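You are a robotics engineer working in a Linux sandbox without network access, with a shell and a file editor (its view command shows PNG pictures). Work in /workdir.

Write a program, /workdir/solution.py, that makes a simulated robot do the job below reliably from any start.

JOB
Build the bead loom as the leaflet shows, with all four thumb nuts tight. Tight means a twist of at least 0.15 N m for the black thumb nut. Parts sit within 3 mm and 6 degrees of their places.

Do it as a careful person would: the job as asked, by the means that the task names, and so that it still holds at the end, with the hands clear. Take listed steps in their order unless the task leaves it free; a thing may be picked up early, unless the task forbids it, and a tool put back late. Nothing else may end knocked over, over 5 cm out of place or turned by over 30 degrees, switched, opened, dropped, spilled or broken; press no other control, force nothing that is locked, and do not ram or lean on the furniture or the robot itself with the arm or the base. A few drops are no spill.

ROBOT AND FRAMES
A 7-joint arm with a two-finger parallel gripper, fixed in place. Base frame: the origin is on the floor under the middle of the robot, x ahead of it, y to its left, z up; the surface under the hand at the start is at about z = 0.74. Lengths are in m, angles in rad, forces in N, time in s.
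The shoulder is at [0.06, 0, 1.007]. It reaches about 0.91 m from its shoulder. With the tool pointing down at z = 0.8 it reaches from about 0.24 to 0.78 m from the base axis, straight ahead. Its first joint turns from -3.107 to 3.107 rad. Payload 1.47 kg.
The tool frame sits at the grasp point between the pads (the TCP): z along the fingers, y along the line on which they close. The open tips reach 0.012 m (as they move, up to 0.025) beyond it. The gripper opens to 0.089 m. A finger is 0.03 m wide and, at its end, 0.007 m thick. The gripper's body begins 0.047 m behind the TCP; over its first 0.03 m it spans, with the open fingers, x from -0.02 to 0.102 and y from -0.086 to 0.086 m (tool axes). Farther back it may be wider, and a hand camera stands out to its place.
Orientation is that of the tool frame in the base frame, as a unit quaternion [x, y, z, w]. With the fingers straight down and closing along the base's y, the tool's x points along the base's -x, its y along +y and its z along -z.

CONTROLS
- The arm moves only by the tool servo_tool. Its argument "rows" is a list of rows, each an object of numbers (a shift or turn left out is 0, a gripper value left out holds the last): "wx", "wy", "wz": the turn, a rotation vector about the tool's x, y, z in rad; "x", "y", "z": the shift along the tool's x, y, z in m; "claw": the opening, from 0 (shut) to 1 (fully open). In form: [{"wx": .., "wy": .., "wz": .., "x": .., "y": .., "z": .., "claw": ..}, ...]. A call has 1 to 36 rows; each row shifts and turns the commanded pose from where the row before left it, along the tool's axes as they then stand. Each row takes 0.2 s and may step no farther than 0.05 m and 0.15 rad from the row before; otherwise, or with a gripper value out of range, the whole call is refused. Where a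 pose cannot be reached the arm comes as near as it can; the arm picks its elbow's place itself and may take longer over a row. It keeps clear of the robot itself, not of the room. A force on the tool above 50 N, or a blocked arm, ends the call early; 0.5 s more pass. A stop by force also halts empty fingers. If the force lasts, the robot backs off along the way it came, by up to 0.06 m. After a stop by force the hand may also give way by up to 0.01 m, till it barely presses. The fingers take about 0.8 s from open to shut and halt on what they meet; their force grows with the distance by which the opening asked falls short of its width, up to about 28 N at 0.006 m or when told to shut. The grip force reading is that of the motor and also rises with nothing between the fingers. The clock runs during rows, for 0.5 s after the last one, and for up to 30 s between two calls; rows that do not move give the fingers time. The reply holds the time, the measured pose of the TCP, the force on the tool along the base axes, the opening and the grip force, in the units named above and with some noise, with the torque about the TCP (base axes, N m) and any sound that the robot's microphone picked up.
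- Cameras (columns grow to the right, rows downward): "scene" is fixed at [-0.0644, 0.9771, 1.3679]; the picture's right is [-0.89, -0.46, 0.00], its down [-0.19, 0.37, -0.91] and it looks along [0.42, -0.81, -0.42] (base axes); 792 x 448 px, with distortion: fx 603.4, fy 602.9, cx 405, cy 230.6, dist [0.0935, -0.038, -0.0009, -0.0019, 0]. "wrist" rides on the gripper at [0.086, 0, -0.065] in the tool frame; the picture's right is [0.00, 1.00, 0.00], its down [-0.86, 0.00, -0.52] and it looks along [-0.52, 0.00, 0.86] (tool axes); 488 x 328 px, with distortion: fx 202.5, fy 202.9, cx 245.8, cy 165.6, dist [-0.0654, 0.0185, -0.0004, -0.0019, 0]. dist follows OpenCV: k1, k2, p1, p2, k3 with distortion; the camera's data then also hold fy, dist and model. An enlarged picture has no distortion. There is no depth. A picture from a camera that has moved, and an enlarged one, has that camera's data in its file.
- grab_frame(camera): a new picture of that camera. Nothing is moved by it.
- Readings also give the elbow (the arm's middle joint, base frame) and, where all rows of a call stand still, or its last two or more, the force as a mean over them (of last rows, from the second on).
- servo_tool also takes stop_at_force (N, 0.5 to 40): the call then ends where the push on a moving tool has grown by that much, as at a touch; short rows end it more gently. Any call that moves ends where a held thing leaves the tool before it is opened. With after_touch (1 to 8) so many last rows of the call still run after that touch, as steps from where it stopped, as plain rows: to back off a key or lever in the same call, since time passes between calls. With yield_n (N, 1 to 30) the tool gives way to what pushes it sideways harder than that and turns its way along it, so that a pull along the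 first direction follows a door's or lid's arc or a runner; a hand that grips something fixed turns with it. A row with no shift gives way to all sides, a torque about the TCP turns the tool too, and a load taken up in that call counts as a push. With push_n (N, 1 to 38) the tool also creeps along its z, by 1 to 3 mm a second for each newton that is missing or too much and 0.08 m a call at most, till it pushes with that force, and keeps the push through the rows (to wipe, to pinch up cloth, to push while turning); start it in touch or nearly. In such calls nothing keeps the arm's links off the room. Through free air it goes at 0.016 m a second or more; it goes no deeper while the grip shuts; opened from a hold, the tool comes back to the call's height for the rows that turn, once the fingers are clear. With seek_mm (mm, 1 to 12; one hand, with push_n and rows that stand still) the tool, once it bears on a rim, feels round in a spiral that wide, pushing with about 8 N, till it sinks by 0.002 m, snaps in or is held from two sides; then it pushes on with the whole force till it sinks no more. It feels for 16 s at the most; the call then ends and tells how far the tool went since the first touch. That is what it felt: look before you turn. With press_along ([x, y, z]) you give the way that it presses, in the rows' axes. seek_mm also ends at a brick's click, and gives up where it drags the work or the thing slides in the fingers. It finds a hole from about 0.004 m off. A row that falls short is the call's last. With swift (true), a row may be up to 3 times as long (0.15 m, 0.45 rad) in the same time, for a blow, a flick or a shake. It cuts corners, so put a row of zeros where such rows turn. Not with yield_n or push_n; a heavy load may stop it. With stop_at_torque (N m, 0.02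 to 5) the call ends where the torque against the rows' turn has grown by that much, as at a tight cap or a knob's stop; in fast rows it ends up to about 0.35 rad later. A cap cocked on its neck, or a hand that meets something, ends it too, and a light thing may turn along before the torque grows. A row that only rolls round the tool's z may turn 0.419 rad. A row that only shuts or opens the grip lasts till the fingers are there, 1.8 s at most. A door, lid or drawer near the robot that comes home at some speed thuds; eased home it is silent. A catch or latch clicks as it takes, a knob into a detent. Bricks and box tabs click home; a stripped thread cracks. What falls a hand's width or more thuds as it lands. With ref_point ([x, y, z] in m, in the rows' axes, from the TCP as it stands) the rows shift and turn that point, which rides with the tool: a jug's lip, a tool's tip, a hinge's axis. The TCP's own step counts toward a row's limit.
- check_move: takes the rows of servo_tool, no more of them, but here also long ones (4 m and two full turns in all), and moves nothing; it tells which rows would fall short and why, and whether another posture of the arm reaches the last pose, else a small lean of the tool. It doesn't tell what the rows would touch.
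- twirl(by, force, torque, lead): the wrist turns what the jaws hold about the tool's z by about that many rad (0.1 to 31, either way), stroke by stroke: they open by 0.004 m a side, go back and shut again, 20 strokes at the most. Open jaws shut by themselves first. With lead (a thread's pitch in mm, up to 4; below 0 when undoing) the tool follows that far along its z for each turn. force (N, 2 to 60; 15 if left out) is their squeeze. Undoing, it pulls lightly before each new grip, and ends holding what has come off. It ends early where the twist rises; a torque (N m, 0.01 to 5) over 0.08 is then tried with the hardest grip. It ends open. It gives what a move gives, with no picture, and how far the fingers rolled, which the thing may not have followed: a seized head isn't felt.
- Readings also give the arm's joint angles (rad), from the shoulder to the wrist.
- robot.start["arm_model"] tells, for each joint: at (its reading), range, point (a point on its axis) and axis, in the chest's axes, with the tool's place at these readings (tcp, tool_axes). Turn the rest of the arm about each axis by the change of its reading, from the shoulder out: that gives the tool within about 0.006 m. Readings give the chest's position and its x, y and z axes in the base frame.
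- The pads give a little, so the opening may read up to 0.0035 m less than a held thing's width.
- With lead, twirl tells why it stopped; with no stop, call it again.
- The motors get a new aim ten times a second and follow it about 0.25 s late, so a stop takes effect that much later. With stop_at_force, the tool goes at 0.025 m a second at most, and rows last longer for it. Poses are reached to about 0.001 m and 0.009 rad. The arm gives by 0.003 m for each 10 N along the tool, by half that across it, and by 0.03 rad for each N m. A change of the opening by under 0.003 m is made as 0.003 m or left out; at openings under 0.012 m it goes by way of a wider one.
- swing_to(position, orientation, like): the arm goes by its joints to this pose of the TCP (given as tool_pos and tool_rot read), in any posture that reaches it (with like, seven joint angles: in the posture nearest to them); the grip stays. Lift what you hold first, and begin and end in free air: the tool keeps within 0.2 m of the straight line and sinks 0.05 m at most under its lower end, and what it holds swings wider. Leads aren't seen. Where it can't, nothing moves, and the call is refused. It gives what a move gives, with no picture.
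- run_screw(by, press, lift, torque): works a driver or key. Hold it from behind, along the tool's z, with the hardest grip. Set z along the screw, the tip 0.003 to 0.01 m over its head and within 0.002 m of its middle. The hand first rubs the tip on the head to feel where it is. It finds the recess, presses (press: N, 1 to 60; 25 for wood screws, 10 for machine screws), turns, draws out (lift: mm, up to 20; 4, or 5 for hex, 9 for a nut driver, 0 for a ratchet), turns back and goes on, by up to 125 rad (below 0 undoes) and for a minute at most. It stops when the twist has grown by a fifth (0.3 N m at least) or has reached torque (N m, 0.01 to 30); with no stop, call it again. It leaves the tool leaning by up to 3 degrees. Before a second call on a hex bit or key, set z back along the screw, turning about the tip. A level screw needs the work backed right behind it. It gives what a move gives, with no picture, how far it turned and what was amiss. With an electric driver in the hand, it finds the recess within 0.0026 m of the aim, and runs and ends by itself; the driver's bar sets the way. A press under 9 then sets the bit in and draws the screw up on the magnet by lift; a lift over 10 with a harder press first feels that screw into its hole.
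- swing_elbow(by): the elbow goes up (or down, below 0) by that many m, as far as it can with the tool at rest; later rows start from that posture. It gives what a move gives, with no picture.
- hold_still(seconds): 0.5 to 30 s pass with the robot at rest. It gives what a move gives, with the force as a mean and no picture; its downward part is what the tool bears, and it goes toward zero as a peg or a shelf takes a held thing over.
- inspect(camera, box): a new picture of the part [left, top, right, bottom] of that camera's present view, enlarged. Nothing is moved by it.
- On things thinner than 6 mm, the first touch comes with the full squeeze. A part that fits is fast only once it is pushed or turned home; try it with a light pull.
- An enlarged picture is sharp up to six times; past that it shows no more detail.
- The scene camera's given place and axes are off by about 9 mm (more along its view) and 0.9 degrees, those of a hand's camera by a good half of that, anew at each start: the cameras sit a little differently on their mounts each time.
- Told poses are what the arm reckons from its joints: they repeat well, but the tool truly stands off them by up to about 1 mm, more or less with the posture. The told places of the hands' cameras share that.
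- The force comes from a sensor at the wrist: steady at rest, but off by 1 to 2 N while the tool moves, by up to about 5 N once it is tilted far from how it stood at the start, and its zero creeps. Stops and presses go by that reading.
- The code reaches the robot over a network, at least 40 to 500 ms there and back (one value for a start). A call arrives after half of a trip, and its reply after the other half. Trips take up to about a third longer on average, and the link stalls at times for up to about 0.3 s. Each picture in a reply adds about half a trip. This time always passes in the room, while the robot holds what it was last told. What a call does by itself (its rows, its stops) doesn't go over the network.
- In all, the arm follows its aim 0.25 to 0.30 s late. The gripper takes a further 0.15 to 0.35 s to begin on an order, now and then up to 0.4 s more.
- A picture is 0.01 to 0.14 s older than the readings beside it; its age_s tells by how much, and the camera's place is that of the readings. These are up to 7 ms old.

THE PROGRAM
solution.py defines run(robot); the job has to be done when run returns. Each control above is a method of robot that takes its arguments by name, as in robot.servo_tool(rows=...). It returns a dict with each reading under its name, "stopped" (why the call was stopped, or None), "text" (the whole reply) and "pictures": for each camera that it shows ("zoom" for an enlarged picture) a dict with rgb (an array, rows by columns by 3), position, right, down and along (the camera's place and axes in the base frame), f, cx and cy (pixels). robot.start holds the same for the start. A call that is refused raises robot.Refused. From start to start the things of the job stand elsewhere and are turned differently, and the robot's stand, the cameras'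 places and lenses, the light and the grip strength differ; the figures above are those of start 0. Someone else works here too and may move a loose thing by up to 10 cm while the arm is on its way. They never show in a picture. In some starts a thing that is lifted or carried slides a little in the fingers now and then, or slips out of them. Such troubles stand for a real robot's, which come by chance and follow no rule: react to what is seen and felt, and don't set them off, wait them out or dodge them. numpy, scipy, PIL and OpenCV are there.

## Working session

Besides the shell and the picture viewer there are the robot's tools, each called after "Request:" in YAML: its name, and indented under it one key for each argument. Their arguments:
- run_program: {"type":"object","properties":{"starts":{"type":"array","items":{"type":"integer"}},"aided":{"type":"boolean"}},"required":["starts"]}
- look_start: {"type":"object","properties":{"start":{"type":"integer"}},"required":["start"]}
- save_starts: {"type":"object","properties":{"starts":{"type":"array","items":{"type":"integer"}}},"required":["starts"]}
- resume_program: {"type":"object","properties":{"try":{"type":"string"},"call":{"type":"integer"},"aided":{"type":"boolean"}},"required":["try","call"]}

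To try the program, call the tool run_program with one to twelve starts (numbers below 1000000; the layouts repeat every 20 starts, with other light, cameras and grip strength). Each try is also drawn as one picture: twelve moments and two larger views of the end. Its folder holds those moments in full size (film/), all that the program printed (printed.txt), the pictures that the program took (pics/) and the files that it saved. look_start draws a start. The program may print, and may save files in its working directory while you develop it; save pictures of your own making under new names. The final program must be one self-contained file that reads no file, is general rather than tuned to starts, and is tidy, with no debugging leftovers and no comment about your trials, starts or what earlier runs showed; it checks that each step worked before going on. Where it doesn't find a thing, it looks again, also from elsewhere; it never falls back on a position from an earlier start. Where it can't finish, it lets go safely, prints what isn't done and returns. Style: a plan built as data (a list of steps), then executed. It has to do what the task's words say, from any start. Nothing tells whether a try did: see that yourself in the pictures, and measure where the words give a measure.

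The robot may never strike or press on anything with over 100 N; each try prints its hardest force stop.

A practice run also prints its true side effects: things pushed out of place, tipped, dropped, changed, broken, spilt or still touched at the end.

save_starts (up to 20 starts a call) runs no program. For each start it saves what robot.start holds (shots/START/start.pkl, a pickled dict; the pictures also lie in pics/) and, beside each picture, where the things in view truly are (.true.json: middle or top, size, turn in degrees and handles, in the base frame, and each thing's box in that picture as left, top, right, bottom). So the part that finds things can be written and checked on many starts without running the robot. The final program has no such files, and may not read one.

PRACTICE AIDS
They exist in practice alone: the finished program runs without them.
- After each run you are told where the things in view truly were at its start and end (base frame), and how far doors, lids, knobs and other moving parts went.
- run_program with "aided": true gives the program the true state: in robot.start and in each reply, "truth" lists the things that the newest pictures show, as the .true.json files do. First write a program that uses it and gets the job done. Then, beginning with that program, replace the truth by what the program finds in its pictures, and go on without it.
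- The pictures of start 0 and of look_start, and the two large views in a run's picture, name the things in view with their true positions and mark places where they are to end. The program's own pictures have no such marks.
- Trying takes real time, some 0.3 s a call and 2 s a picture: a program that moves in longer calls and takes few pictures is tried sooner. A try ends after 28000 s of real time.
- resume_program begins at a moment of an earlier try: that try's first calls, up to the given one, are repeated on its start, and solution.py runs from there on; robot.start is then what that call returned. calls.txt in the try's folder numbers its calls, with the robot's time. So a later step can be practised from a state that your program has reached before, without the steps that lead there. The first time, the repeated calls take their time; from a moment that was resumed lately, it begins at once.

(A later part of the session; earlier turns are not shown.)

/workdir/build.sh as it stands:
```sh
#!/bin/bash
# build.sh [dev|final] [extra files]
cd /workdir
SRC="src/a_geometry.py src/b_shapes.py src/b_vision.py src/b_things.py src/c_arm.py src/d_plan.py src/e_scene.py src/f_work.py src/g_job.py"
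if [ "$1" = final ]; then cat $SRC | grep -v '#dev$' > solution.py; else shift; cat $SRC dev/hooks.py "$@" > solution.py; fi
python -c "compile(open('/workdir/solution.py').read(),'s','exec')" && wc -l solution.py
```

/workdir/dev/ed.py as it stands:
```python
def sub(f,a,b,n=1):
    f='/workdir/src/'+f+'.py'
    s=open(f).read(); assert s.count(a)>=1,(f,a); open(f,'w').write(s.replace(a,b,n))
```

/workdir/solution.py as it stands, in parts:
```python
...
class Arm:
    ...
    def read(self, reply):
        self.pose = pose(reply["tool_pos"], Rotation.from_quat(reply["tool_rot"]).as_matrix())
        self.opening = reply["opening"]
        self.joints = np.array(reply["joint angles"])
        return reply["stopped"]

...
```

```bash
cd /workdir && cat src/e_scene.py
```

```text
# ---------------------------------------------------------------- what stands where

ON_TABLE = (0.01, 0.01, 0.8 * MM, 0.003, 0.003, 0.1)
NUDGED = (3 * MM, 3 * MM, 0.4 * MM, 0.002, 0.002, 0.02)
IN_PLACE = (0.5 * MM, 0.5 * MM, 0.4 * MM, 0.003, 0.003, 0.01)
AS_SEEN = (5 * MM, 5 * MM, 0.5 * MM, 0.003, 0.003, 0.2)
LEANING = (5 * MM, 5 * MM, 4 * MM, 0.15, 0.15, 0.2)
LIKELY = 0.18


def best_of(scored):
    return max(scored, key=lambda entry: entry[0])


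def best_scan(kind, stances, spots, views, step):
    clues = [Clues(view, kind) for view in views]
    return best_of(scan(clues, stances, spot, step) for spot in spots)


def turned(T, angles):
    """T moved to the origin and turned about the vertical by each angle."""
    return [flat(0, 0, 0, angle) @ pose(turn=T[:3, :3]) for angle in angles]


def nearest_views(views, point, count):
    seeing = [view for view in views if view.shows(np.array([point, point + 0.015 * Z])).all()]
    return sorted(seeing, key=lambda view: norm(view.eye - point) / view.focal)[:count]


def nearest_clues(clues, point, count):
    views = nearest_views([clue.view for clue in clues], point, count)
    return [clue for clue in clues if clue.view in views]


def redness(reel, views, others):
    """How red the views show a reel's thread."""
    thread = reel.skin[abs(reel.shape.skin[:, 2] - reel.shape.middle[2]) < 9 * MM]
    return np.percentile(np.concatenate([view.hues_at(thread, [reel, *others])[:, 0] for view in views] + [[0.0]]), 85)


def misfit(part, seat):
    """How far a part is from the nearest of its equal poses at the seat: aside, above and turned."""
    nearest = min((seat @ turn for turn in part.kind.turns), key=lambda T: norm(part.pose[:3, :3] - T[:3, :3]))
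    shift = part.middle - apply(nearest, part.shape.middle)
    spins = len(part.shape.rods) > 0
    angle = norm(turn_between(part.pose[:3, 2], nearest[:3, 2]) if spins else rotvec(inv(nearest) @ part.pose))
    return norm(shift[:2]), shift[2], angle


class Scene:
    """The bed, the fixtures and the parts, as last seen."""

    def __init__(self):
        self.bed = self.leaflet = None
        self.trays, self.parts = [], []
        self.mount, self.cast = np.eye(4), 0.0

    def things(self, *apart_from):
        return [thing for thing in (self.bed, self.leaflet, *self.trays, *self.parts) if thing not in apart_from]

    def around(self, point, *apart_from):
        return [t for t in self.things(*apart_from) if norm((t.middle - point)[:2]) < t.shape.radius + 0.1]

    def loose(self, kind=None):
        return [part for part in self.parts if kind in (part.kind, None) and part.step is None]

    def fitted(self):
        return [part for part in self.parts if part.step]

    def open_steps(self):
        return [step for step in PLAN if all(part.step is not step for part in self.parts)]

    def lacking(self):
        """The kinds of which not every part is accounted for."""
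        return [kind for kind in KINDS
                if sum(part.kind is kind for part in self.parts) < sum(step.kind is kind for step in PLAN)]

    def forget(self, part):
        self.parts = [other for other in self.parts if other is not part]

    def seat(self, step):
        return self.bed.pose @ step.seat

    def set_bed(self, T):
        for part in self.fitted():
            part.pose = T @ inv(self.bed.pose) @ part.pose
        self.bed.pose = T

    def on_floor(self, point):
        """The place under this point on the table, a tray's felt, a holder or the bed."""
        height = 0.0
        for thing in (self.bed, *self.trays):
            x, y, _ = apply(inv(thing.pose), point)
            for (x0, x1), (y0, y1), (_, top) in thing.shape.blocks:
                if x0 < x < x1 and y0 < y < y1 and min(x1 - x0, y1 - y0) > 0.02:
                    height = max(height, top)
        return np.r_[point[:2], self.bed.pose[2, 3] + height]

    def floored(self, kind, T):
        """The pose T of a part, raised or lowered onto the floor under it."""
        return shifted(T, (self.on_floor(T[:3, 3])[2] - apply(T, kind.shape.skin)[:, 2].min()) * Z)

    def rests_level(self, part):
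        """Whether the part rests squarely on a floor or in a hole."""
        square = misfit(part, part.kind.levelled(part.pose))[2] < 0.03
        return square and part.skin[:, 2].min() < self.on_floor(part.middle)[2] + 3.5 * MM

    def in_berth(self, part):
        berths = [tray.pose @ part.kind.berth for tray in self.trays if part.kind.berth is not None]
        return any(norm(misfit(part, berth)[:2]) < 4 * MM for berth in berths)

    def strays(self):
        """The loose parts that lie on the bed or reach over it."""
        back, half = inv(self.bed.pose), BED.shape.blocks[0, :2, 1]
        return [part for part in self.loose() if np.all(abs(apply(back, part.skin)[:, :2]) < half, axis=1).any()]

    def frame(self):
        """Midway between the trays, with x away from the robot."""
        a, b = (tray.pose[:3, 3] for tray in self.trays)
        away = np.cross(Z, b - a)
        away *= np.sign(away @ (a + b))
        return flat(*(a + b) / 2, np.arctan2(away[1], away[0]))

    def area(self, spacing, beyond=0.0):
        """Spots all over the trays and the table between them, and so far beyond."""
        frame, width = self.frame(), norm((self.trays[0].pose - self.trays[1].pose)[:3, 3]) / 2 + 0.11 + beyond
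        spots = frame[:3, 3] + grid(0.7, spacing)
        x, y, _ = apply(inv(frame), spots).T
        return spots[(x > -0.19) & (x < 0.19 + beyond) & (abs(y) < width)]

    def free_spots(self, part):
        """Places to set a part down, the roomiest and nearest first; the bare table is not for what may roll."""
        back, lowest = inv(self.frame()), self.bed.pose[2, 3] + (MM if len(part.shape.rods) else -MM)
        spots = [spot for spot in map(self.on_floor, self.area(0.02))
                 if spot[2] > lowest and apply(back, spot)[0] > -0.11]
        room = np.full(len(spots), np.inf)
        for thing in self.things(part):
            skin = thing.skin[::3]
            for i, spot in enumerate(spots):
                room[i] = np.linalg.norm(skin[skin[:, 2] > spot[2] + 2 * MM] - spot, axis=1).min(initial=room[i])
        feet = [min(self.on_floor(spot + offset)[2] for offset in grid(0.03, 0.03)) > spot[2] - MM for spot in spots]
        chosen = []
        for i in np.argsort(abs(np.linalg.norm(np.array(spots)[:, :2], axis=1) - 0.5) / 5 - np.minimum(room, 0.09)):
            if feet[i] and room[i] > 0.035 and all(norm(spots[i] - spot) > 0.1 for spot in chosen):
                chosen.append(spots[i])
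        return chosen

    # ------------------------------------------------------------ the fixtures

    def sketch(self, view):
        """Finds the bed, the trays and the leaflet roughly in one wide view; tells whether all were clear."""
        spots = [spot + TABLE * Z for spot in grid(1.0, 0.12) if 0.25 < norm(spot) < 0.85 and spot[0] > -0.2]
        score, T = best_scan(BED, BED.stances(0.007), spots, [view], 0.01)
        self.bed, scores = Thing(BED, T), [score - 0.15]
        spots = [spot for spot in spots if 0.15 < norm(spot - T[:3, 3]) < 0.5]
        found = [best_scan(kind, kind.stances(0.014), spots, [view], 0.01) for kind in TRAYS]
        self.trays = [Thing(kind, T) for kind, (_, T) in zip(TRAYS, found)]
        behind = self.frame() @ pose(0.2 * X, np.pi / 6 * Y)
        found.append(best_scan(LEAFLET, turned(behind, np.arange(-7, 8) * 0.04), behind[:3, 3] + grid(0.08, 0.08),
                               [view], 0.007))
        self.leaflet = Thing(LEAFLET, found[-1][1])
        note("sketch", np.array(scores + [score for score, _ in found]))  #dev
        return min(scores + [score for score, _ in found]) > 0.2

    def refine(self, thing, views, steps):
        """Homes in on a large thing in finer and finer steps; returns the share of its edges that were found."""
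        for step in steps:
            angles = np.arange(-4, 5) * 1.5 * step / thing.shape.radius
            _, thing.pose = best_scan(thing.kind, turned(thing.pose, angles), [thing.pose[:3, 3]], views, step)
        guesses = [shifted(thing.pose, offset) for offset in grid(4 * MM, 4 * MM)]
        thing.pose, share = best_fit(thing.shape, guesses, views, (0.01, 0.01, 1e-4, 1e-3, 1e-3, 0.03), enough=0.7)
        return share

    def calibrate(self, views):
        """Fits the bed, and the hand camera's place and colour cast, to views from all round; tells whether it could."""
        best = 0.0, None, None
        for guess in grid(0.02, 0.02):
            for view in views:
                view.camera = view.told @ pose(turn=guess)
            bed = Thing(BED, self.bed.pose)
            self.refine(bed, nearest_views(views, bed.middle, 4), (0.012, 0.003))
            T, share = fit(BED.shape, bed.pose, views, ON_TABLE, reaches=(14, 10, 8, 5, 3, 2, 2), calibrate=True)
            best = max(best, (share, T, inv(views[0].told) @ views[0].camera), key=lambda entry: entry[0])
            if share > 0.75:
                break
        share, T, self.mount = best
        note("calibrated", share)  #dev
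        if share < 0.55:
            return False
        for view in views:
            view.camera = view.told @ self.mount
        top = apply(T, grid(0.06, 0.01) + BED_TOP * Z)
        self.cast = np.median(np.vstack([view.hues_at(top) for view in views]), axis=0) - BED.hues[0]
        for view in views:
            view.cast = self.cast
        holes = Shape(holes=BED.shape.holes / MM, rods=[(0, 0, 0, 1, 1)])
        T = max((T, T @ flat(0, 0, 0, np.pi)), key=lambda T: fit(holes, T, views, [1e-6] * 6, reaches=(3,))[1])
        for thing in (self.leaflet, *self.trays):
            thing.pose = shifted(thing.pose, T[:3, 3] - self.bed.pose[:3, 3])
        self.bed.pose = T
        self.refine(self.leaflet, views, (0.008, 0.003))
        return all(self.place_tray(tray, nearest_views(views, tray.middle, 3)) for tray in self.trays)

    def place_tray(self, tray, views):
        """Fits a tray, with its holder at the end that shows no felt; tells whether it could."""
        def felt(T):
            top = apply(T, [(0.09, y, 0.017) for y in np.linspace(-0.08, 0.08, 17)])
            tints = [view.tint(tray.kind)[view.pixels(top[view.shows(top)])] for view in views]
            return np.mean(np.concatenate([*tints, [0.5]]))

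        _, T = best_scan(tray.kind, tray.kind.stances(4 * MM), tray.pose[:3, 3] + grid(0.048, 0.048), views, 4 * MM)
        tray.pose = min(T, T @ flat(0, 0, 0, np.pi), key=felt)
        share = self.refine(tray, views, (2 * MM,))
        note("tray", share, felt(T), felt(T @ flat(0, 0, 0, np.pi)))  #dev
        return share > 0.45

    def track_bed(self, views, near, touched=True):
        """Follows the bed, which slides when touched, in close views round a point on it; tells whether it could."""
        if BED.shape.gap(apply(inv(self.bed.pose), [near]))[0] > 0.02 + near[2] - TABLE:
            return False
        pivot = pose(near)
        guesses = [pose(near + shift, yaw * Z) @ inv(pivot) @ self.bed.pose
                   for yaw in (0, -0.04, 0.04) for shift in grid(6 * MM, 6 * MM)]
        T, share = best_fit(BED.shape, guesses if touched else guesses[:1], views, NUDGED, self.parts, pivot, 0.72)
        note("   bed %.2f" % share, (apply(T @ inv(self.bed.pose), near) - near) / MM, np.degrees(rotvec(T @ inv(self.bed.pose))))  #dev
        if share > 0.55:
            self.set_bed(T)
        return share > 0.55

    def relocate_bed(self, views):
        """Measures the bed anew, and seeks it if it has been moved; tells whether it was found."""
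        T, share = fit(BED.shape, self.bed.pose, views, ON_TABLE, self.parts)
        if share < 0.62:
            stances = turned(self.bed.pose, np.arange(-12, 13) * 0.05)
            bed = Thing(BED, best_scan(BED, stances, self.bed.pose[:3, 3] + grid(0.084, 0.084), views, 0.007)[1])
            self.refine(bed, views, (0.002,))
            moved = [Thing(part.kind, bed.pose @ inv(self.bed.pose) @ part.pose) for part in self.fitted()]
            T, share = max((T, share), fit(BED.shape, bed.pose, views, ON_TABLE, moved), key=lambda found: found[1])
        note("  relocate %.2f" % share, (T - self.bed.pose)[:3, 3] / MM, np.degrees(rotvec(T @ inv(self.bed.pose))))  #dev
        if share > 0.5:
            self.set_bed(T)
        return share > 0.5

    # ------------------------------------------------------------ the parts

    def clues(self, kind, views, *apart_from):
        known = self.things(*apart_from)
        covers = [thing for thing in known if thing.kind in (kind, LEAFLET)]
        return [Clues(view, kind, covers, [thing for thing in known if thing not in covers]) for view in views]

    def examine(self, clues, T, spread, bias=0.0, part=None):
        """Fits a part near T, or a twin that is better by the bias; returns how sure that is, and the part."""
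        kind = clues[0].kind
        middle = apply(T, kind.shape.middle)
        close, others = nearest_clues(clues, middle, 4), self.around(middle, part)
        if not close:
            return 0.0, Thing(kind, T)
        T, share = refit(kind, T, [clue.view for clue in close], spread, others, kind.twins, bias)
        seen = Thing(kind, T)
        if kind is REEL:
            seen.redness = redness(seen, [clue.view for clue in clues], others)
        return share * likeness(close, T)[0], seen

    def follow_part(self, part, views):
        """Measures a loose part anew, within about a centimetre of where it was; returns how sure that is."""
        spread = AS_SEEN if self.rests_level(part) else LEANING
        clues = self.clues(part.kind, nearest_views(views, part.middle, 3), part)
        bias = np.inf if len(part.shape.coils) else 0.08
        score, seen = self.examine(clues, part.pose, np.divide(spread, 3), bias, part)
        if self.in_berth(part):
            score += LIKELY / 2
        else:
            _, T = scan(clues, turned(part.pose, np.arange(-3, 4) * 0.1), part.pose[:3, 3], 1.5 * MM)
            moved, found = self.examine(clues, T, spread, bias, part)
            if moved > score + 0.06:
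                score, seen = moved, found
        if score > LIKELY:
            part.pose = seen.pose
        return score

    def drop_missing(self, views, area):
        """Forgets the loose parts in the area that the views don't bear out."""
        for part in self.loose():
            within = np.linalg.norm((area - part.middle)[:, :2], axis=1).min(initial=1.0) < 0.01
            if within and len(nearest_views(views, part.middle, 2)) == 2 and self.follow_part(part, views) < LIKELY:
                note("gone", part.kind.name, part.middle)  #dev
                self.forget(part)

    def adopt(self, found, least):
        """Adds the missing parts among those found, the surest first."""
        for score, part in sorted(found, key=lambda entry: -entry[0]):
            inside = apply(part.pose, part.shape.core)
            taken = any(np.mean(other.shape.gap(apply(inv(other.pose), inside)) < -MM) > 0.15 for other in self.parts)
            if score > least and not taken and part.kind in self.lacking():
                note("  adopt", part.kind.name, score, part.middle * 1000, "up", part.pose[2, :3], "red", part.redness)  #dev
                self.parts.append(part)

    def floors(self, spot):
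        """The places on the floors round a spot, one for each height that they have."""
        heights = {round(z / (3 * MM)): z for _, _, z in map(self.on_floor, spot + grid(0.018, 0.009))}
        return [np.r_[spot[:2], z] for z in heights.values()]

    def find_laid_out(self, views):
        """Finds the parts that stand ready on the floors and in their berths."""
        found = []
        for kind in KINDS:
            clues, stances = self.clues(kind, views), kind.stances(3 * MM)
            if kind.berth is not None:
                berths = [self.examine(clues, tray.pose @ kind.berth, IN_PLACE, np.inf) for tray in self.trays]
                found += [(score + LIKELY / 2, part) for score, part in berths]
                continue
            for spot in hot_spots(clues, self.area(0.008) + 0.02 * Z, 40):
                close = nearest_clues(clues, spot, 2)
                if not close:
                    continue
                score, T = best_of(scan(close, stances, floor, 3 * MM) for floor in self.floors(spot))
                twins = [twin for twin in [np.eye(4), *kind.twins] if twin[2, 2] > 0 and score > 0.3]
                found += [self.examine(clues, self.floored(kind, T) @ twin, AS_SEEN, np.inf) for twin in twins]
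        self.adopt(found, LIKELY)

    def guesses(self, clues, spot):
        """Poses in which a part may lie round a spot, level and leaning, each with its likeness and spread."""
        kind, level = clues[0].kind, []
        for rest in range(len(kind.rests)):
            stances, floors = kind.stances(3 * MM, rest), self.floors(spot)
            perch = spot - apply(stances[0], kind.shape.middle)
            floors += [perch] * int(perch[2] > max(floor[2] for floor in floors) + 6 * MM)
            level += [scan(clues, stances, floor, 3 * MM) for floor in floors]
        level += [(likeness(clues, T)[0], T) for T in self.niches(kind)
                  if norm((apply(T, kind.shape.middle) - spot)[:2]) < 0.03]
        level = sorted(level, key=lambda guess: -guess[0])[:4]
        return [(*guess, AS_SEEN) for guess in level] + [(*settle(clues, T), LEANING) for _, T in level]

    def niches(self, kind):
        """The poses of a part that sticks in its berth or in an open seat, or is caught above that."""
        seats = [shifted(self.seat(step), height * MM * Z) for step in self.open_steps() if step.kind is kind
                 for height in {0, step.thread, *step.rims}]
        return seats + [tray.pose @ kind.berth for tray in self.trays if kind.berth is not None]

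    def suspects(self, kind, views, area):
        """Where in the area the views seem to show a part of this kind, the likeliest first."""
        clues = self.clues(kind, views)
        points = np.vstack([area + height * Z for height in (0.008, 0.022, 0.036, 0.05, 0.07)])
        found = []
        for spot in hot_spots(clues, points, 12):
            close = nearest_clues(clues, spot, 3)
            if close:
                found.append(self.examine(clues, *best_of(self.guesses(close, spot))[1:]))
        found += [self.examine(clues, T, AS_SEEN) for T in self.niches(kind)]
        return sorted(found, key=lambda entry: -entry[0])

    def identify(self, suspect, views):
        """The surest fit of a suspected part in close views, and how sure it is; a level rest is favoured."""
        clues = self.clues(suspect.kind, views)
        guesses = self.guesses(clues, suspect.middle) + [(0, suspect.pose, LEANING)]
        found = [(self.examine(clues, T, spread), spread) for _, T, spread in guesses]
        return best_of((score * (1.0 if spread is AS_SEEN else 0.92), part) for (score, part), spread in found)
```

```bash
cd /workdir && cat src/f_work.py
```

```text
# ---------------------------------------------------------------- moving and looking

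BED_VIEWS = [(-0.06, -1.9, 0.25), (0.04, -1.3, 0.65), (0.0, 0.0, -0.25), (-0.04, 1.3, 0.65), (0.06, 1.9, 0.25)]
HOME_HEIGHT = 1.04
SEARCH_VIEWS = [(-1.3, 0.5), (0.0, 0.1), (1.3, 0.5)]
CLOSE_VIEWS = [(1.4, 0.6), (0.0, 0.4), (-1.4, 0.6)]


class Mishap(Exception):
    """Something went wrong that another try may mend; near is the place to look at."""

    def __init__(self, what, near=None):
        super().__init__(what)
        self.near = near


class Unfinished(Exception):
    """The job cannot be finished."""


class Worker:
    """Moves the hand about above the table, keeps track of what it holds, and looks at things."""

    def __init__(self, robot):
        self.robot, self.arm, self.scene = robot, Arm(robot), Scene()
        self.planner = Planner(self.arm)
        self.lens = View(robot.start["pictures"]["wrist"])
        self.lens.camera = inv(self.arm.pose) @ self.lens.told
        self.load = self.hold = self.width = None

    def obstacles(self):
        return self.scene.things(self.load)

    def bulk(self, opening=0.0):
        """Points on the hand and on its load, in the tool's frame."""
        hand = hand_shape(round(max(self.arm.opening, opening), 3)).corners
        return np.vstack([hand, apply(self.hold, self.load.shape.skin)]) if self.load else hand

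    def check_load(self, stopped=None):
        if self.load is None:
            return
        if abs(self.arm.opening - self.width + MM) > 3.5 * MM or "left the tool" in (stopped or ""):
            part, self.load = self.load, None
            self.scene.forget(part)
            part.pose = self.arm.pose @ self.hold
            raise Mishap(f"the {part.kind.name} is not in the fingers", part.middle)
        self.load.pose = self.arm.pose @ self.hold

    def go(self, path, **options):
        """Follows a path through free air."""
        stopped = self.arm.follow(path, **options)
        if stopped: note("  STOP", stopped, self.arm.pose[:3, 3], self.arm.joints, self.arm.opening, self.arm.reply["contact_force"])  #dev
        self.check_load(stopped)
        if stopped:
            raise Mishap(stopped, self.arm.pose[:3, 3])

    def rise(self):
        """Goes straight up until the hand and its load clear everything."""
        T = lifted(self.arm.aim, self.bulk(), safe_height(self.obstacles()))
        if T[2, 3] > self.arm.aim[2, 3] + 3 * MM:
            self.go([shifted(self.arm.aim, 3 * MM * Z), T], step=0.015)

    def travel(self, T, opening=None):
        """Goes to T, or to the place above it that clears everything, over all that stands on the table."""
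        self.rise()
        things, bulk = self.obstacles(), self.bulk(opening or 0.0)
        hand = hand_shape(round(max(self.arm.opening, opening or 0.0), 3))
        end = lifted(T, bulk, safe_height(things))
        if not self.planner.reachable(end, 0):
            raise Mishap("the place is out of reach")
        path = self.planner.route(end, hand, bulk, things)
        self.go(path, step=0.024 if self.load else 0.048, opening=opening)
        if self.load is None:
            self.arm.square_up()

    def go_home(self):
        """Swings the empty hand, from high up, to a place over the middle of the table."""
        arm = self.arm
        arm.follow([shifted(arm.aim, max(0.0, HOME_HEIGHT - arm.aim[2, 3]) * Z)], step=0.024)
        home = arm.from_polar([arm.bearing(self.scene.frame()[:3, 3]), 0.38, HOME_HEIGHT, 0, 0, 0])
        arm.swing(home, arm.posture(home))

    def lower(self, T, slow_at=(), force=4.0):
        """Goes down to T, in short rows near the given heights above it; tells whether it touched something."""
        heights = [self.arm.aim[2, 3] - T[2, 3]]
        while heights[-1] > 0:
            near = any(-3.5 * MM < heights[-1] - height < 7 * MM for height in slow_at)
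            heights.append(max(0.0, heights[-1] - (1.5 if near else 5) * MM))
        stopped = self.arm.follow([shifted(T, height * Z) for height in heights], stop_at_force=force)
        self.check_load(stopped)
        return stopped is not None

    def snap(self, points=None, zoom=1.55):
        """A picture by the hand's camera: enlarged round these points, or of the part above the fingers."""
        size = self.lens.size
        middle = size * (0.5, 0.0)
        if points is not None:
            pixels = self.lens.project(apply(inv(self.arm.pose), points))
            middle = (pixels.min(0) + pixels.max(0)) / 2
            zoom = np.clip(min(size / (np.ptp(pixels, axis=0) + 40)), 1, zoom)
        corner = np.clip(middle - size / zoom / 2, 0, size - size / zoom)
        reply = self.robot.inspect(camera="wrist", box=[*map(float, corner), *map(float, corner + size / zoom)])
        fingers = Thing(Kind("hand", hand_shape(round(self.arm.opening, 3), whole=False)), self.arm.pose)
        return View(reply["pictures"]["zoom"], self.scene.mount, self.scene.cast, [fingers])

    def overview(self):
        height, width = self.robot.start["pictures"]["scene"]["rgb"].shape[:2]
        return View(self.robot.inspect(camera="scene", box=[0, 0, width, height])["pictures"]["zoom"])

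    def look_at(self, target, roll, slant, radius=None):
        """A list with a wide view of the target, or a close one of this radius; empty if the arm cannot get there."""
        T = self.planner.viewpoint(target, self.obstacles(), roll, slant, 0.22 if radius else 0.29, [self.bulk()])
        if T is None:
            note("no viewpoint", target, roll, slant)  #dev
            return []
        self.travel(T, None if self.load else FULL_OPENING)
        return [self.snap(target + radius * np.vstack([np.eye(3), -np.eye(3)]), 2.6) if radius else self.snap()]

    def look_round(self, target, angles=SEARCH_VIEWS, radius=None):
        return [view for roll, slant in angles for view in self.look_at(target, roll, slant, radius)]

    def bed_stops(self):
        """Targets, rolls and slants for views of the bed from all round."""
        left = self.scene.frame()[:3, 1]
        return [(apply(self.scene.bed.pose, BED_TOP / 2 * Z) + shift * left, *angles) for shift, *angles in BED_VIEWS]

    def find_bed(self):
        if not self.scene.relocate_bed(self.look_round(self.scene.bed.middle)):
            raise Mishap("the bed cannot be made out")

    def tour(self, roll=0.0, slant=0.15):
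        """Views of both trays, of the table between them and of the bed from all round."""
        away, left, _, middle = self.scene.frame()[:3].T
        first, second = sorted((tray.middle for tray in self.scene.trays), key=lambda point: -point @ left)
        half = [(first + 0.05 * away, roll, slant), (first - 0.06 * away, roll, slant),
                (middle - 0.09 * away + 0.09 * left, roll, slant)]
        rest = [(middle - 0.09 * away - 0.09 * left, roll, slant), (second - 0.06 * away, roll, slant),
                (second + 0.05 * away, roll, slant)]
        return [view for stop in half + self.bed_stops() + rest for view in self.look_at(*stop)]

    def survey(self):
        """Finds the fixtures, calibrates the hand's camera on the bed, and finds the parts."""
        scene = self.scene
        for roll in (0.0, 0.6, -0.6):
            if not scene.sketch(self.overview()):
                continue
            with contextlib.suppress(Mishap):
                self.go_home()
                views = self.tour(roll)
                if scene.calibrate(views):
                    scene.find_laid_out(views)
                    show("survey", views, scene.things(), scene.things())  #dev
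                    return self.tell_reels_apart()
        raise Unfinished("the bed, the trays and the leaflet cannot be made out")

    def tell_reels_apart(self):
        """Looks at each reel from the side, where its thread shows."""
        for reel in self.scene.loose(REEL):
            views = self.look_at(reel.middle, 1.0, 0.7, 2 * reel.shape.radius)
            note("  red", reel.redness, redness(reel, views, self.scene.things(reel)))  #dev
            reel.redness = max(reel.redness, redness(reel, views, self.scene.things(reel)))

    def sweeps(self, near):
        """Sets of wide views with the area that they cover: round a place, if one is given, then everywhere."""
        area = self.scene.area(0.008, beyond=0.1)
        if near is not None:
            yield self.look_round(self.scene.on_floor(near)), area[np.linalg.norm((area - near)[:, :2], axis=1) < 0.22]
        for angles in SEARCH_VIEWS:
            yield self.tour(*angles), area

    def check_suspects(self, kind, views, area, checked):
        """Looks closely at the places where the views seem to show a missing part, save those already checked."""
        scene = self.scene
        for score, suspect in scene.suspects(kind, views, area)[:6]:
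            known = scene.parts + [part for _, part in checked]
            new = all(part.kind is not kind or norm(part.middle - suspect.middle) > 0.015 for part in known)
            if new and score > LIKELY / 2 and kind in scene.lacking():
                close = self.look_round(suspect.middle, CLOSE_VIEWS, 1.2 * kind.shape.radius)
                close += nearest_views(views, suspect.middle, 3 - len(close))
                scene.track_bed(close, scene.on_floor(suspect.middle))
                checked.append(scene.identify(suspect, close))
                note("  suspect", kind.name, score, suspect.middle / MM, checked[-1][0])  #dev
                show("close", close, [checked[-1][1]], scene.things())  #dev
                scene.adopt(checked[-1:], LIKELY)

    def search(self, wanted, near=None):
        """Looks round a place where something went wrong, and on till all parts of the wanted kind are known."""
        scene, checked = self.scene, []
        for views, area in self.sweeps(near) if near is not None or wanted in scene.lacking() else ():
            scene.relocate_bed(views)
            scene.drop_missing(views, area)
            for kind in scene.lacking():
                self.check_suspects(kind, views, area, checked)
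            show("search", views, scene.things(), scene.things())  #dev
            if wanted not in scene.lacking():
                return
        if not scene.loose(wanted):
            scene.adopt([(score, part) for score, part in checked if part.kind is wanted], LIKELY / 2)

    def find_anew(self, part):
        self.scene.forget(part)
        self.search(part.kind, part.middle)
```

```bash
cd /workdir && cat src/g_job.py
```

```text
# ---------------------------------------------------------------- the job

TRIES = 20
SLACK = 2.5
RED = 0.4
HELD = (2 * MM, 1.5 * MM, 0.5 * MM, 0.006, 0.02, 0.006)
SLID = (4 * MM, 1.5 * MM, 4 * MM, 0.02, 0.2, 0.02)
SLIDES = [pose((x * MM, 0, z * MM), swing * Y)
          for x in (0, -4, 4) for z in (0, 5, 10) for swing in (0, -0.15, 0.15, -0.35, 0.35)]
SEATED = (0.8 * MM, 0.8 * MM, 0.6 * MM, 0.01, 0.01, 0.02)
ASKEW = (3 * MM, 3 * MM, 3 * MM, 0.05, 0.05, 0.05)


class Job(Worker):
    """Carries out the steps of the plan."""

    def __init__(self, robot):
        super().__init__(robot)
        self.tight = set()

    # ------------------------------------------------------------ choosing

    def candidates(self, step):
        """The loose parts that suit the step, those on the bed and near its seat first."""
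        scene, seat = self.scene, self.scene.seat(step)[:3, 3]
        parts = sorted(scene.loose(step.kind), key=lambda part: (part not in scene.strays(), norm(part.middle - seat)))
        if step.kind is REEL and len(parts) > 1:
            return [max(parts, key=lambda part: part.redness if step.red else -part.redness)]
        if step.kind is REEL and REEL in scene.lacking():
            return [part for part in parts if (part.redness > RED) == step.red]
        return parts

    def claim(self, step):
        """Counts a loose part as fitted if it sits on the step's seat; tells whether one does."""
        for part in self.candidates(step):
            aside, above, angle = misfit(part, self.scene.seat(step))
            if max(aside, abs(above)) < SLACK * MM and angle < 0.085 and (step in self.tight or not step.thread):
                note("  claim", np.array([aside / MM, above / MM, np.degrees(angle)]))  #dev
                part.step = step
                return True
        return False

    def choose(self, step):
        """The part to take next, its move or None, and whether that move ends on the step's seat."""
        scene, parts = self.scene, self.candidates(step)
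        if not parts:
            raise Unfinished(f"the {step.kind.name} cannot be found")
        for stray in scene.strays():
            move = stray.kind is not step.kind and self.planner.clear_away(stray, scene)
            if move:
                return stray, move, False
        for part in parts:
            move, final = self.planner.advance(part, scene.seat(step), scene)
            if move:
                return part, move, final
        return parts[0], None, False

    # ------------------------------------------------------------ taking and letting go

    def take(self, part, move):
        """Looks at the part once more and grips it."""
        arm, scene, grip = self.arm, self.scene, move.grip
        turn, planned = inv(part.pose) @ move.pick.pose, Thing(part.kind, part.pose)
        self.travel(move.pick.pose @ grip.pose, move.pick.opening)
        view = self.snap(part.skin, 2.6)
        score = scene.follow_part(part, [view]) if nearest_views([view], part.middle, 1) else 1.0
        note("  seen %.2f" % score, (part.middle - planned.middle) / MM, "polar", arm.polar(arm.pose)[3:], "joints", arm.joints)  #dev
        show("pick", [view], [part], scene.things())  #dev
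        if score < LIKELY / 2:
            scene.forget(part)
            raise Mishap(f"the {part.kind.name} is not where it was", part.middle)
        tool = part.pose @ turn @ grip.pose
        moved = norm(part.middle - planned.middle) > 4 * MM or norm(rotvec(inv(planned.pose) @ part.pose)) > 0.45
        if moved or clearance(hand_shape(move.pick.opening), tool, scene.things(part)) < 0:
            raise Mishap(f"the {part.kind.name} has moved")
        self.go([shifted(tool, (arm.aim[2, 3] - tool[2, 3] - 4 * MM) * Z)], trust=1.0)
        if self.lower(tool) and arm.pose[2, 3] > tool[2, 3] + 2 * MM:
            raise Mishap(f"the hand met something on its way to the {part.kind.name}", part.middle)
        arm.grip(0)
        error = inv(tool) @ arm.pose
        note("  grip", arm.opening / MM, "error", error[:3, 3] / MM, arm.reply["contact_force"])  #dev
        self.load, self.width = part, grip.width
        self.hold = inv(grip.pose @ pose(error[:3, 3] * (1, 0, 1), rotvec(error) * Y))
        self.check_load()

    def release(self, opening):
        self.load = None
        self.arm.grip(opening)
        self.arm.aim = self.arm.pose
        self.rise()

    def set_down(self, move):
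        """Brings the held part to a free place and lets it go where it touches."""
        part, place = self.load, move.place.pose
        self.travel(place @ inv(self.hold))
        self.sight_load(self.snap(part.skin, 2.3))
        self.go([shifted(place @ inv(self.hold), 0.012 * Z)], step=0.005, stop_at_force=8)
        self.lower(shifted(place @ inv(self.hold), -6 * MM * Z), [6 * MM], force=3.0)
        note("  set down", (part.pose - place)[:3, 3] / MM)  #dev
        self.release(move.place.opening)
        self.find_anew(part)

    def dislodge(self, part):
        """Pushes or draws a part that cannot be gripped a little way into the open."""
        tug = self.planner.tug(part, self.scene)
        note("  tug", tug and tug.shift, tug and tug.on_top, tug and self.arm.polar(tug.start))  #dev
        if tug:
            self.travel(tug.start, 0.0)
            self.go([shifted(tug.start, 0.02 * Z)], step=0.005, trust=1.0, stop_at_force=4)
            if self.lower(shifted(tug.start, -2 * MM * Z * tug.on_top), [2 * MM], force=3.0):
                self.arm.drag(tug.shift)
            else:
                self.arm.follow([shifted(tug.start, tug.shift)], step=0.003, stop_at_force=8)
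                self.arm.follow([shifted(self.arm.aim, -3 * MM * unit(tug.shift))])
            note("  tugged", (self.arm.pose - tug.start)[:3, 3] / MM)  #dev
            self.rise()
        self.find_anew(part)

    # ------------------------------------------------------------ fitting

    def sight_load(self, view):
        """Measures how the part sits in the fingers: about as it was taken, or else slid down and swung."""
        def oddness(change):
            slide = apply(change, pads[:3, 3]) - pads[:3, 3]
            fall = max(0.0, -slide[2])
            return 0.05 + 12 * fall + 40 * norm(slide + fall * Z) + 0.3 * norm(rotvec(change))

        part, tool = self.load, self.arm.pose
        pads = tool @ pose((tip_reach(self.width) - 6 * MM) * Z)
        T, share = fit(part.shape, part.pose, [view], HELD, pivot=pads)
        found = [(share, T)]
        for slide in SLIDES if share < 0.85 else ():
            T, share = fit(part.shape, pads @ slide @ inv(pads) @ part.pose, [view], SLID, pivot=pads)
            found.append((share - oddness(T @ inv(part.pose)), T))
        share, T = best_of(found)
        note("  held %.2f best %.2f" % (found[0][0], share), apply(inv(tool) @ T - self.hold, part.shape.middle) / MM, np.degrees(rotvec(inv(tool) @ T @ inv(self.hold))))  #dev
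        if share > 0.35:
            part.pose, self.hold = T, inv(tool) @ T

    def sight(self, step, touched=True):
        """Measures the held part and the bed under it in one picture; tells whether the bed was made out."""
        scene, part = self.scene, self.load
        seat = scene.seat(step)[:3, 3]
        view = self.snap(np.vstack([part.skin, seat + grid(0.02, 0.02)]), 2.3)
        self.sight_load(view)
        tracked = scene.track_bed([view], seat, touched)
        show("sight", [view], [part, scene.bed], scene.parts)  #dev
        return tracked

    def height(self, step, part=None):
        """How far the part, by default the held one, is above its seat, in mm."""
        return misfit(part or self.load, self.scene.seat(step))[1] / MM

    def bear_down(self, step, force):
        """Lowers the held part straight toward its seat until that takes this force."""
        below = 4 + force
        marks = [(mark + below) * MM for mark in (*step.rims, step.thread, self.height(step))]
        self.lower(shifted(self.arm.aim, -marks[-1] * Z), marks, force)
        note("  bear", force, "%.1f" % self.height(step), self.arm.reply["contact_force"], self.arm.reply["stopped"] is not None)  #dev

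    def push_home(self, step):
        """Pushes the held part down, feeling round for its guide where it is stuck; tells whether it got in."""
        entered = (step.rims[-1] + step.thread) / 2
        self.bear_down(step, 4.0)
        for _ in range(3):
            if self.height(step) > step.thread + 1.2:
                self.bear_down(step, step.push)
            stuck = self.height(step)
            if stuck < entered:
                break
            self.check_load(self.arm.seek())
            note("  seek %.1f" % self.height(step), self.arm.reply["stopped"], self.arm.reply["time_s"])  #dev
            self.bear_down(step, 3.0)
            if self.height(step) > stuck - 1.5:
                break
        return -6 < self.height(step) < entered

    def insert(self, step, turn):
        """Brings the held part over its seat and down into it."""
        def goal(T):
            return self.scene.seat(step) @ T @ turn @ inv(self.hold)

        def above(height):
            return shifted(goal(np.eye(4)), height * MM * Z)

        for _ in range(3):
            self.travel(above(0))
            if not self.sight(step):
                self.find_bed()
                self.travel(above(0))
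            centred = above((self.arm.aim - above(2))[2, 3] / MM)
            self.go([centred, above(step.rims[0] + 10)], step=0.005, stop_at_force=8)
            self.sight(step, touched=False)
            first, *rest = [goal(T) for T in step.way_in] or [above(step.rims[0] + 6), above(step.rims[0] + 5)]
            self.go([first], trust=1.0)
            note("  above", self.arm.pose[:3, :3].T @ (self.arm.pose - first)[:3, 3] / MM)  #dev
            self.check_load(self.arm.follow(rest, stop_at_force=15))
            note("  way in %.1f" % self.height(step), self.arm.reply["stopped"], self.arm.reply["contact_force"])  #dev
            if self.push_home(step):
                return
        raise Mishap(f"the {step.kind.name} does not go into its place")

    def tighten(self, step):
        """Runs the nut down; tells whether the twist asked for was reached."""
        part, arm = self.load, self.arm
        on_stud = pose(np.r_[part.middle[:2], part.middle[2] - part.shape.middle[2]])
        upright = on_stud @ from_above(5.5) @ pose(-tip_reach(NUT_WIDTH) * Z)
        tool = self.planner.turning_pose(upright, self.scene.leaflet)
        if norm((tool - arm.pose)[:3, 3]) > 4 * MM or norm(rotvec(inv(tool) @ arm.pose) * (1, 1, 0.1)) > 0.04:
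            self.release(max(self.width, NUT_WIDTH) + 0.012)
            self.travel(tool)
            self.lower(tool)
            note("  regrip", (arm.pose - tool)[:3, 3] / MM)  #dev
            if arm.pose[2, 3] > tool[2, 3] + 3 * MM:
                return False
        self.load = None
        note("  twirl from", arm.joints)  #dev
        for _ in range(6):
            stopped = arm.screw(NUT_TORQUE) or ""
            note("  twirl %.1f" % ((arm.pose - tool)[2, 3] / MM), stopped, self.arm.reply["time_s"], self.arm.reply["text"][-330:].replace("\n", " | "))  #dev
            if "torque" in stopped:
                self.tight.add(step)
            if "torque" in stopped or "nothing" in stopped:
                break
        return step in self.tight

    def seated(self, part, views):
        """Whether the views show the part on its seat."""
        others, seat = self.scene.around(part.middle, part), self.scene.seat(part.step)
        T, share = fit(part.shape, part.pose, views, SEATED, others, (5, 3, 2))
        raised = [shifted(part.pose, height * MM * Z) for height in (0, 4, 8)]
        free, free_share = best_fit(part.shape, raised, views, ASKEW, others, enough=1.0)
        aside, above, angle = misfit(Thing(part.kind, free), seat)
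        note("  seated %.2f free %.2f" % (share, free_share), np.array([aside / MM, above / MM, np.degrees(angle)]))  #dev
        show("seated", views, [Thing(part.kind, T)], others)  #dev
        within = np.hypot(aside, above) < 3 * MM and angle < 0.1
        return share > max(0.45, free_share - 0.1) or (within and free_share > 0.5)

    def fit_part(self, step, part, move):
        """Takes the part, fits it, and checks by feel and by sight that it is home."""
        scene = self.scene
        turn = inv(scene.seat(step)) @ move.place.pose
        aside, above, angle = misfit(part, scene.seat(step))
        engaged = aside < 2 * MM and above < (step.rims[-1] - 1) * MM and angle < 0.08
        self.tight.discard(step)
        self.take(part, move)
        if not (engaged and self.push_home(step) and self.height(step) < step.thread + SLACK):
            self.insert(step, turn)
        home = self.tighten(step) if step.thread else self.height(step) < SLACK
        part.pose, part.step = scene.seat(step) @ turn, step
        self.release(max(move.place.opening, self.arm.opening))
        roll = self.arm.roll(self.arm.pose)
        views = [self.snap(np.vstack([part.skin, scene.seat(step)[:3, 3] + grid(0.02, 0.02)]), 2.3),
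                 *self.look_at(part.middle, roll - np.copysign(1.4, roll), 0.6, part.shape.radius + 0.02)]
        scene.track_bed(views, scene.seat(step)[:3, 3])
        if not (home and self.seated(part, views)):
            scene.forget(part)
            raise Mishap(f"the {part.kind.name} may not be seated", part.middle)

    # ------------------------------------------------------------ the plan

    def free_hand(self):
        """Sets down what the hand holds, as gently as it can, opens it and lifts it clear."""
        part = self.load
        with contextlib.suppress(Mishap):
            if part:
                self.rise()
                for spot in self.scene.free_spots(part)[:1]:
                    self.travel(shifted(self.arm.aim, (spot - part.middle) * (1, 1, 0)))
        with contextlib.suppress(Mishap):
            if self.load:
                self.lower(shifted(self.arm.aim, (TABLE - 5 * MM - part.skin[:, 2].min()) * Z))
                self.scene.forget(part)
        with contextlib.suppress(Mishap):
            self.release(self.arm.opening + 8 * MM)

    def recover(self, mishap):
        """Frees the hand after a mishap; returns the place that needs a look, if any."""
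        part = self.load
        self.free_hand()
        if self.arm.tangled():
            note("  tangled", self.arm.joints)  #dev
            self.go_home()
        return part.middle if part else mishap.near

    def carry_out(self, step):
        note("==", step.name, self.arm.reply["time_s"])  #dev
        trouble = None
        for _ in range(TRIES):
            try:
                self.search(step.kind, self.recover(trouble) if trouble else None)
                trouble = None
                if self.claim(step):
                    return
                part, move, final = self.choose(step)
                if move: note("  move", final, "rest", part.kind.rest_of(part.pose), part.kind.rest_of(move.place.pose), "cost %.1f %.1f %.1f" % (move.grip.cost, move.pick.cost, move.place.cost), "width", move.grip.width, move.pick.opening, move.place.opening)  #dev
                if final:
                    return self.fit_part(step, part, move)
                if move:
                    self.take(part, move)
                    self.set_down(move)
                else:
                    self.dislodge(part)
            except Mishap as mishap:
                note("  MISHAP", mishap, mishap.near, self.arm.reply["time_s"])  #dev
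                trouble = mishap
        raise Unfinished(f"{step.name}: {trouble or 'too many tries'}")

    def review(self):
        """Looks the loom over, and reopens the steps whose parts are not on their seats."""
        scene = self.scene
        views = [view for stop in self.bed_stops() for view in self.look_at(*stop)]
        scene.relocate_bed(views)
        uppermost = [part for part in scene.fitted() if part.kind not in (POST, PIN)]
        for part in [part for part in uppermost if not self.seated(part, nearest_views(views, part.middle, 3))]:
            note("review doubts", part.step.name)  #dev
            self.find_anew(part)
            self.claim(part.step)

    def build(self):
        self.survey()
        for _ in range(3):
            for step in self.scene.open_steps():
                self.carry_out(step)
            note("== review", self.arm.reply["time_s"])  #dev
            with contextlib.suppress(Mishap):
                self.review()
            if not self.scene.open_steps():
                return


def run(robot):
    job = Job(robot)
    try:
        job.build()
    except (Mishap, Unfinished, robot.Refused) as reason:
        print("Stopped:", reason)
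        with contextlib.suppress(Mishap, robot.Refused):
            job.free_hand()
    left = [step.name for step in job.scene.open_steps()]
    print("Not done: " + ", ".join(left) if left else "The loom is built.")
    note("END", job.arm.reply["time_s"], left)  #dev
```

```bash
cd /workdir && python - <<'E'
exec(open('dev/ed.py').read())
sub('e_scene', '''"""Fits the bed, and the hand camera's place and colour cast, to views from all round; tells whether it could."""''', '''"""Fits the fixtures and the hand camera's place and colour cast to the views; tells whether it could."""''')
E
./build.sh final && awk 'length>120' solution.py | wc -l && ./build.sh dev && mkdir -p dev/src_v6 && cp src/* dev/src_v6/
```

```text
1986 solution.py
0
2055 solution.py
```

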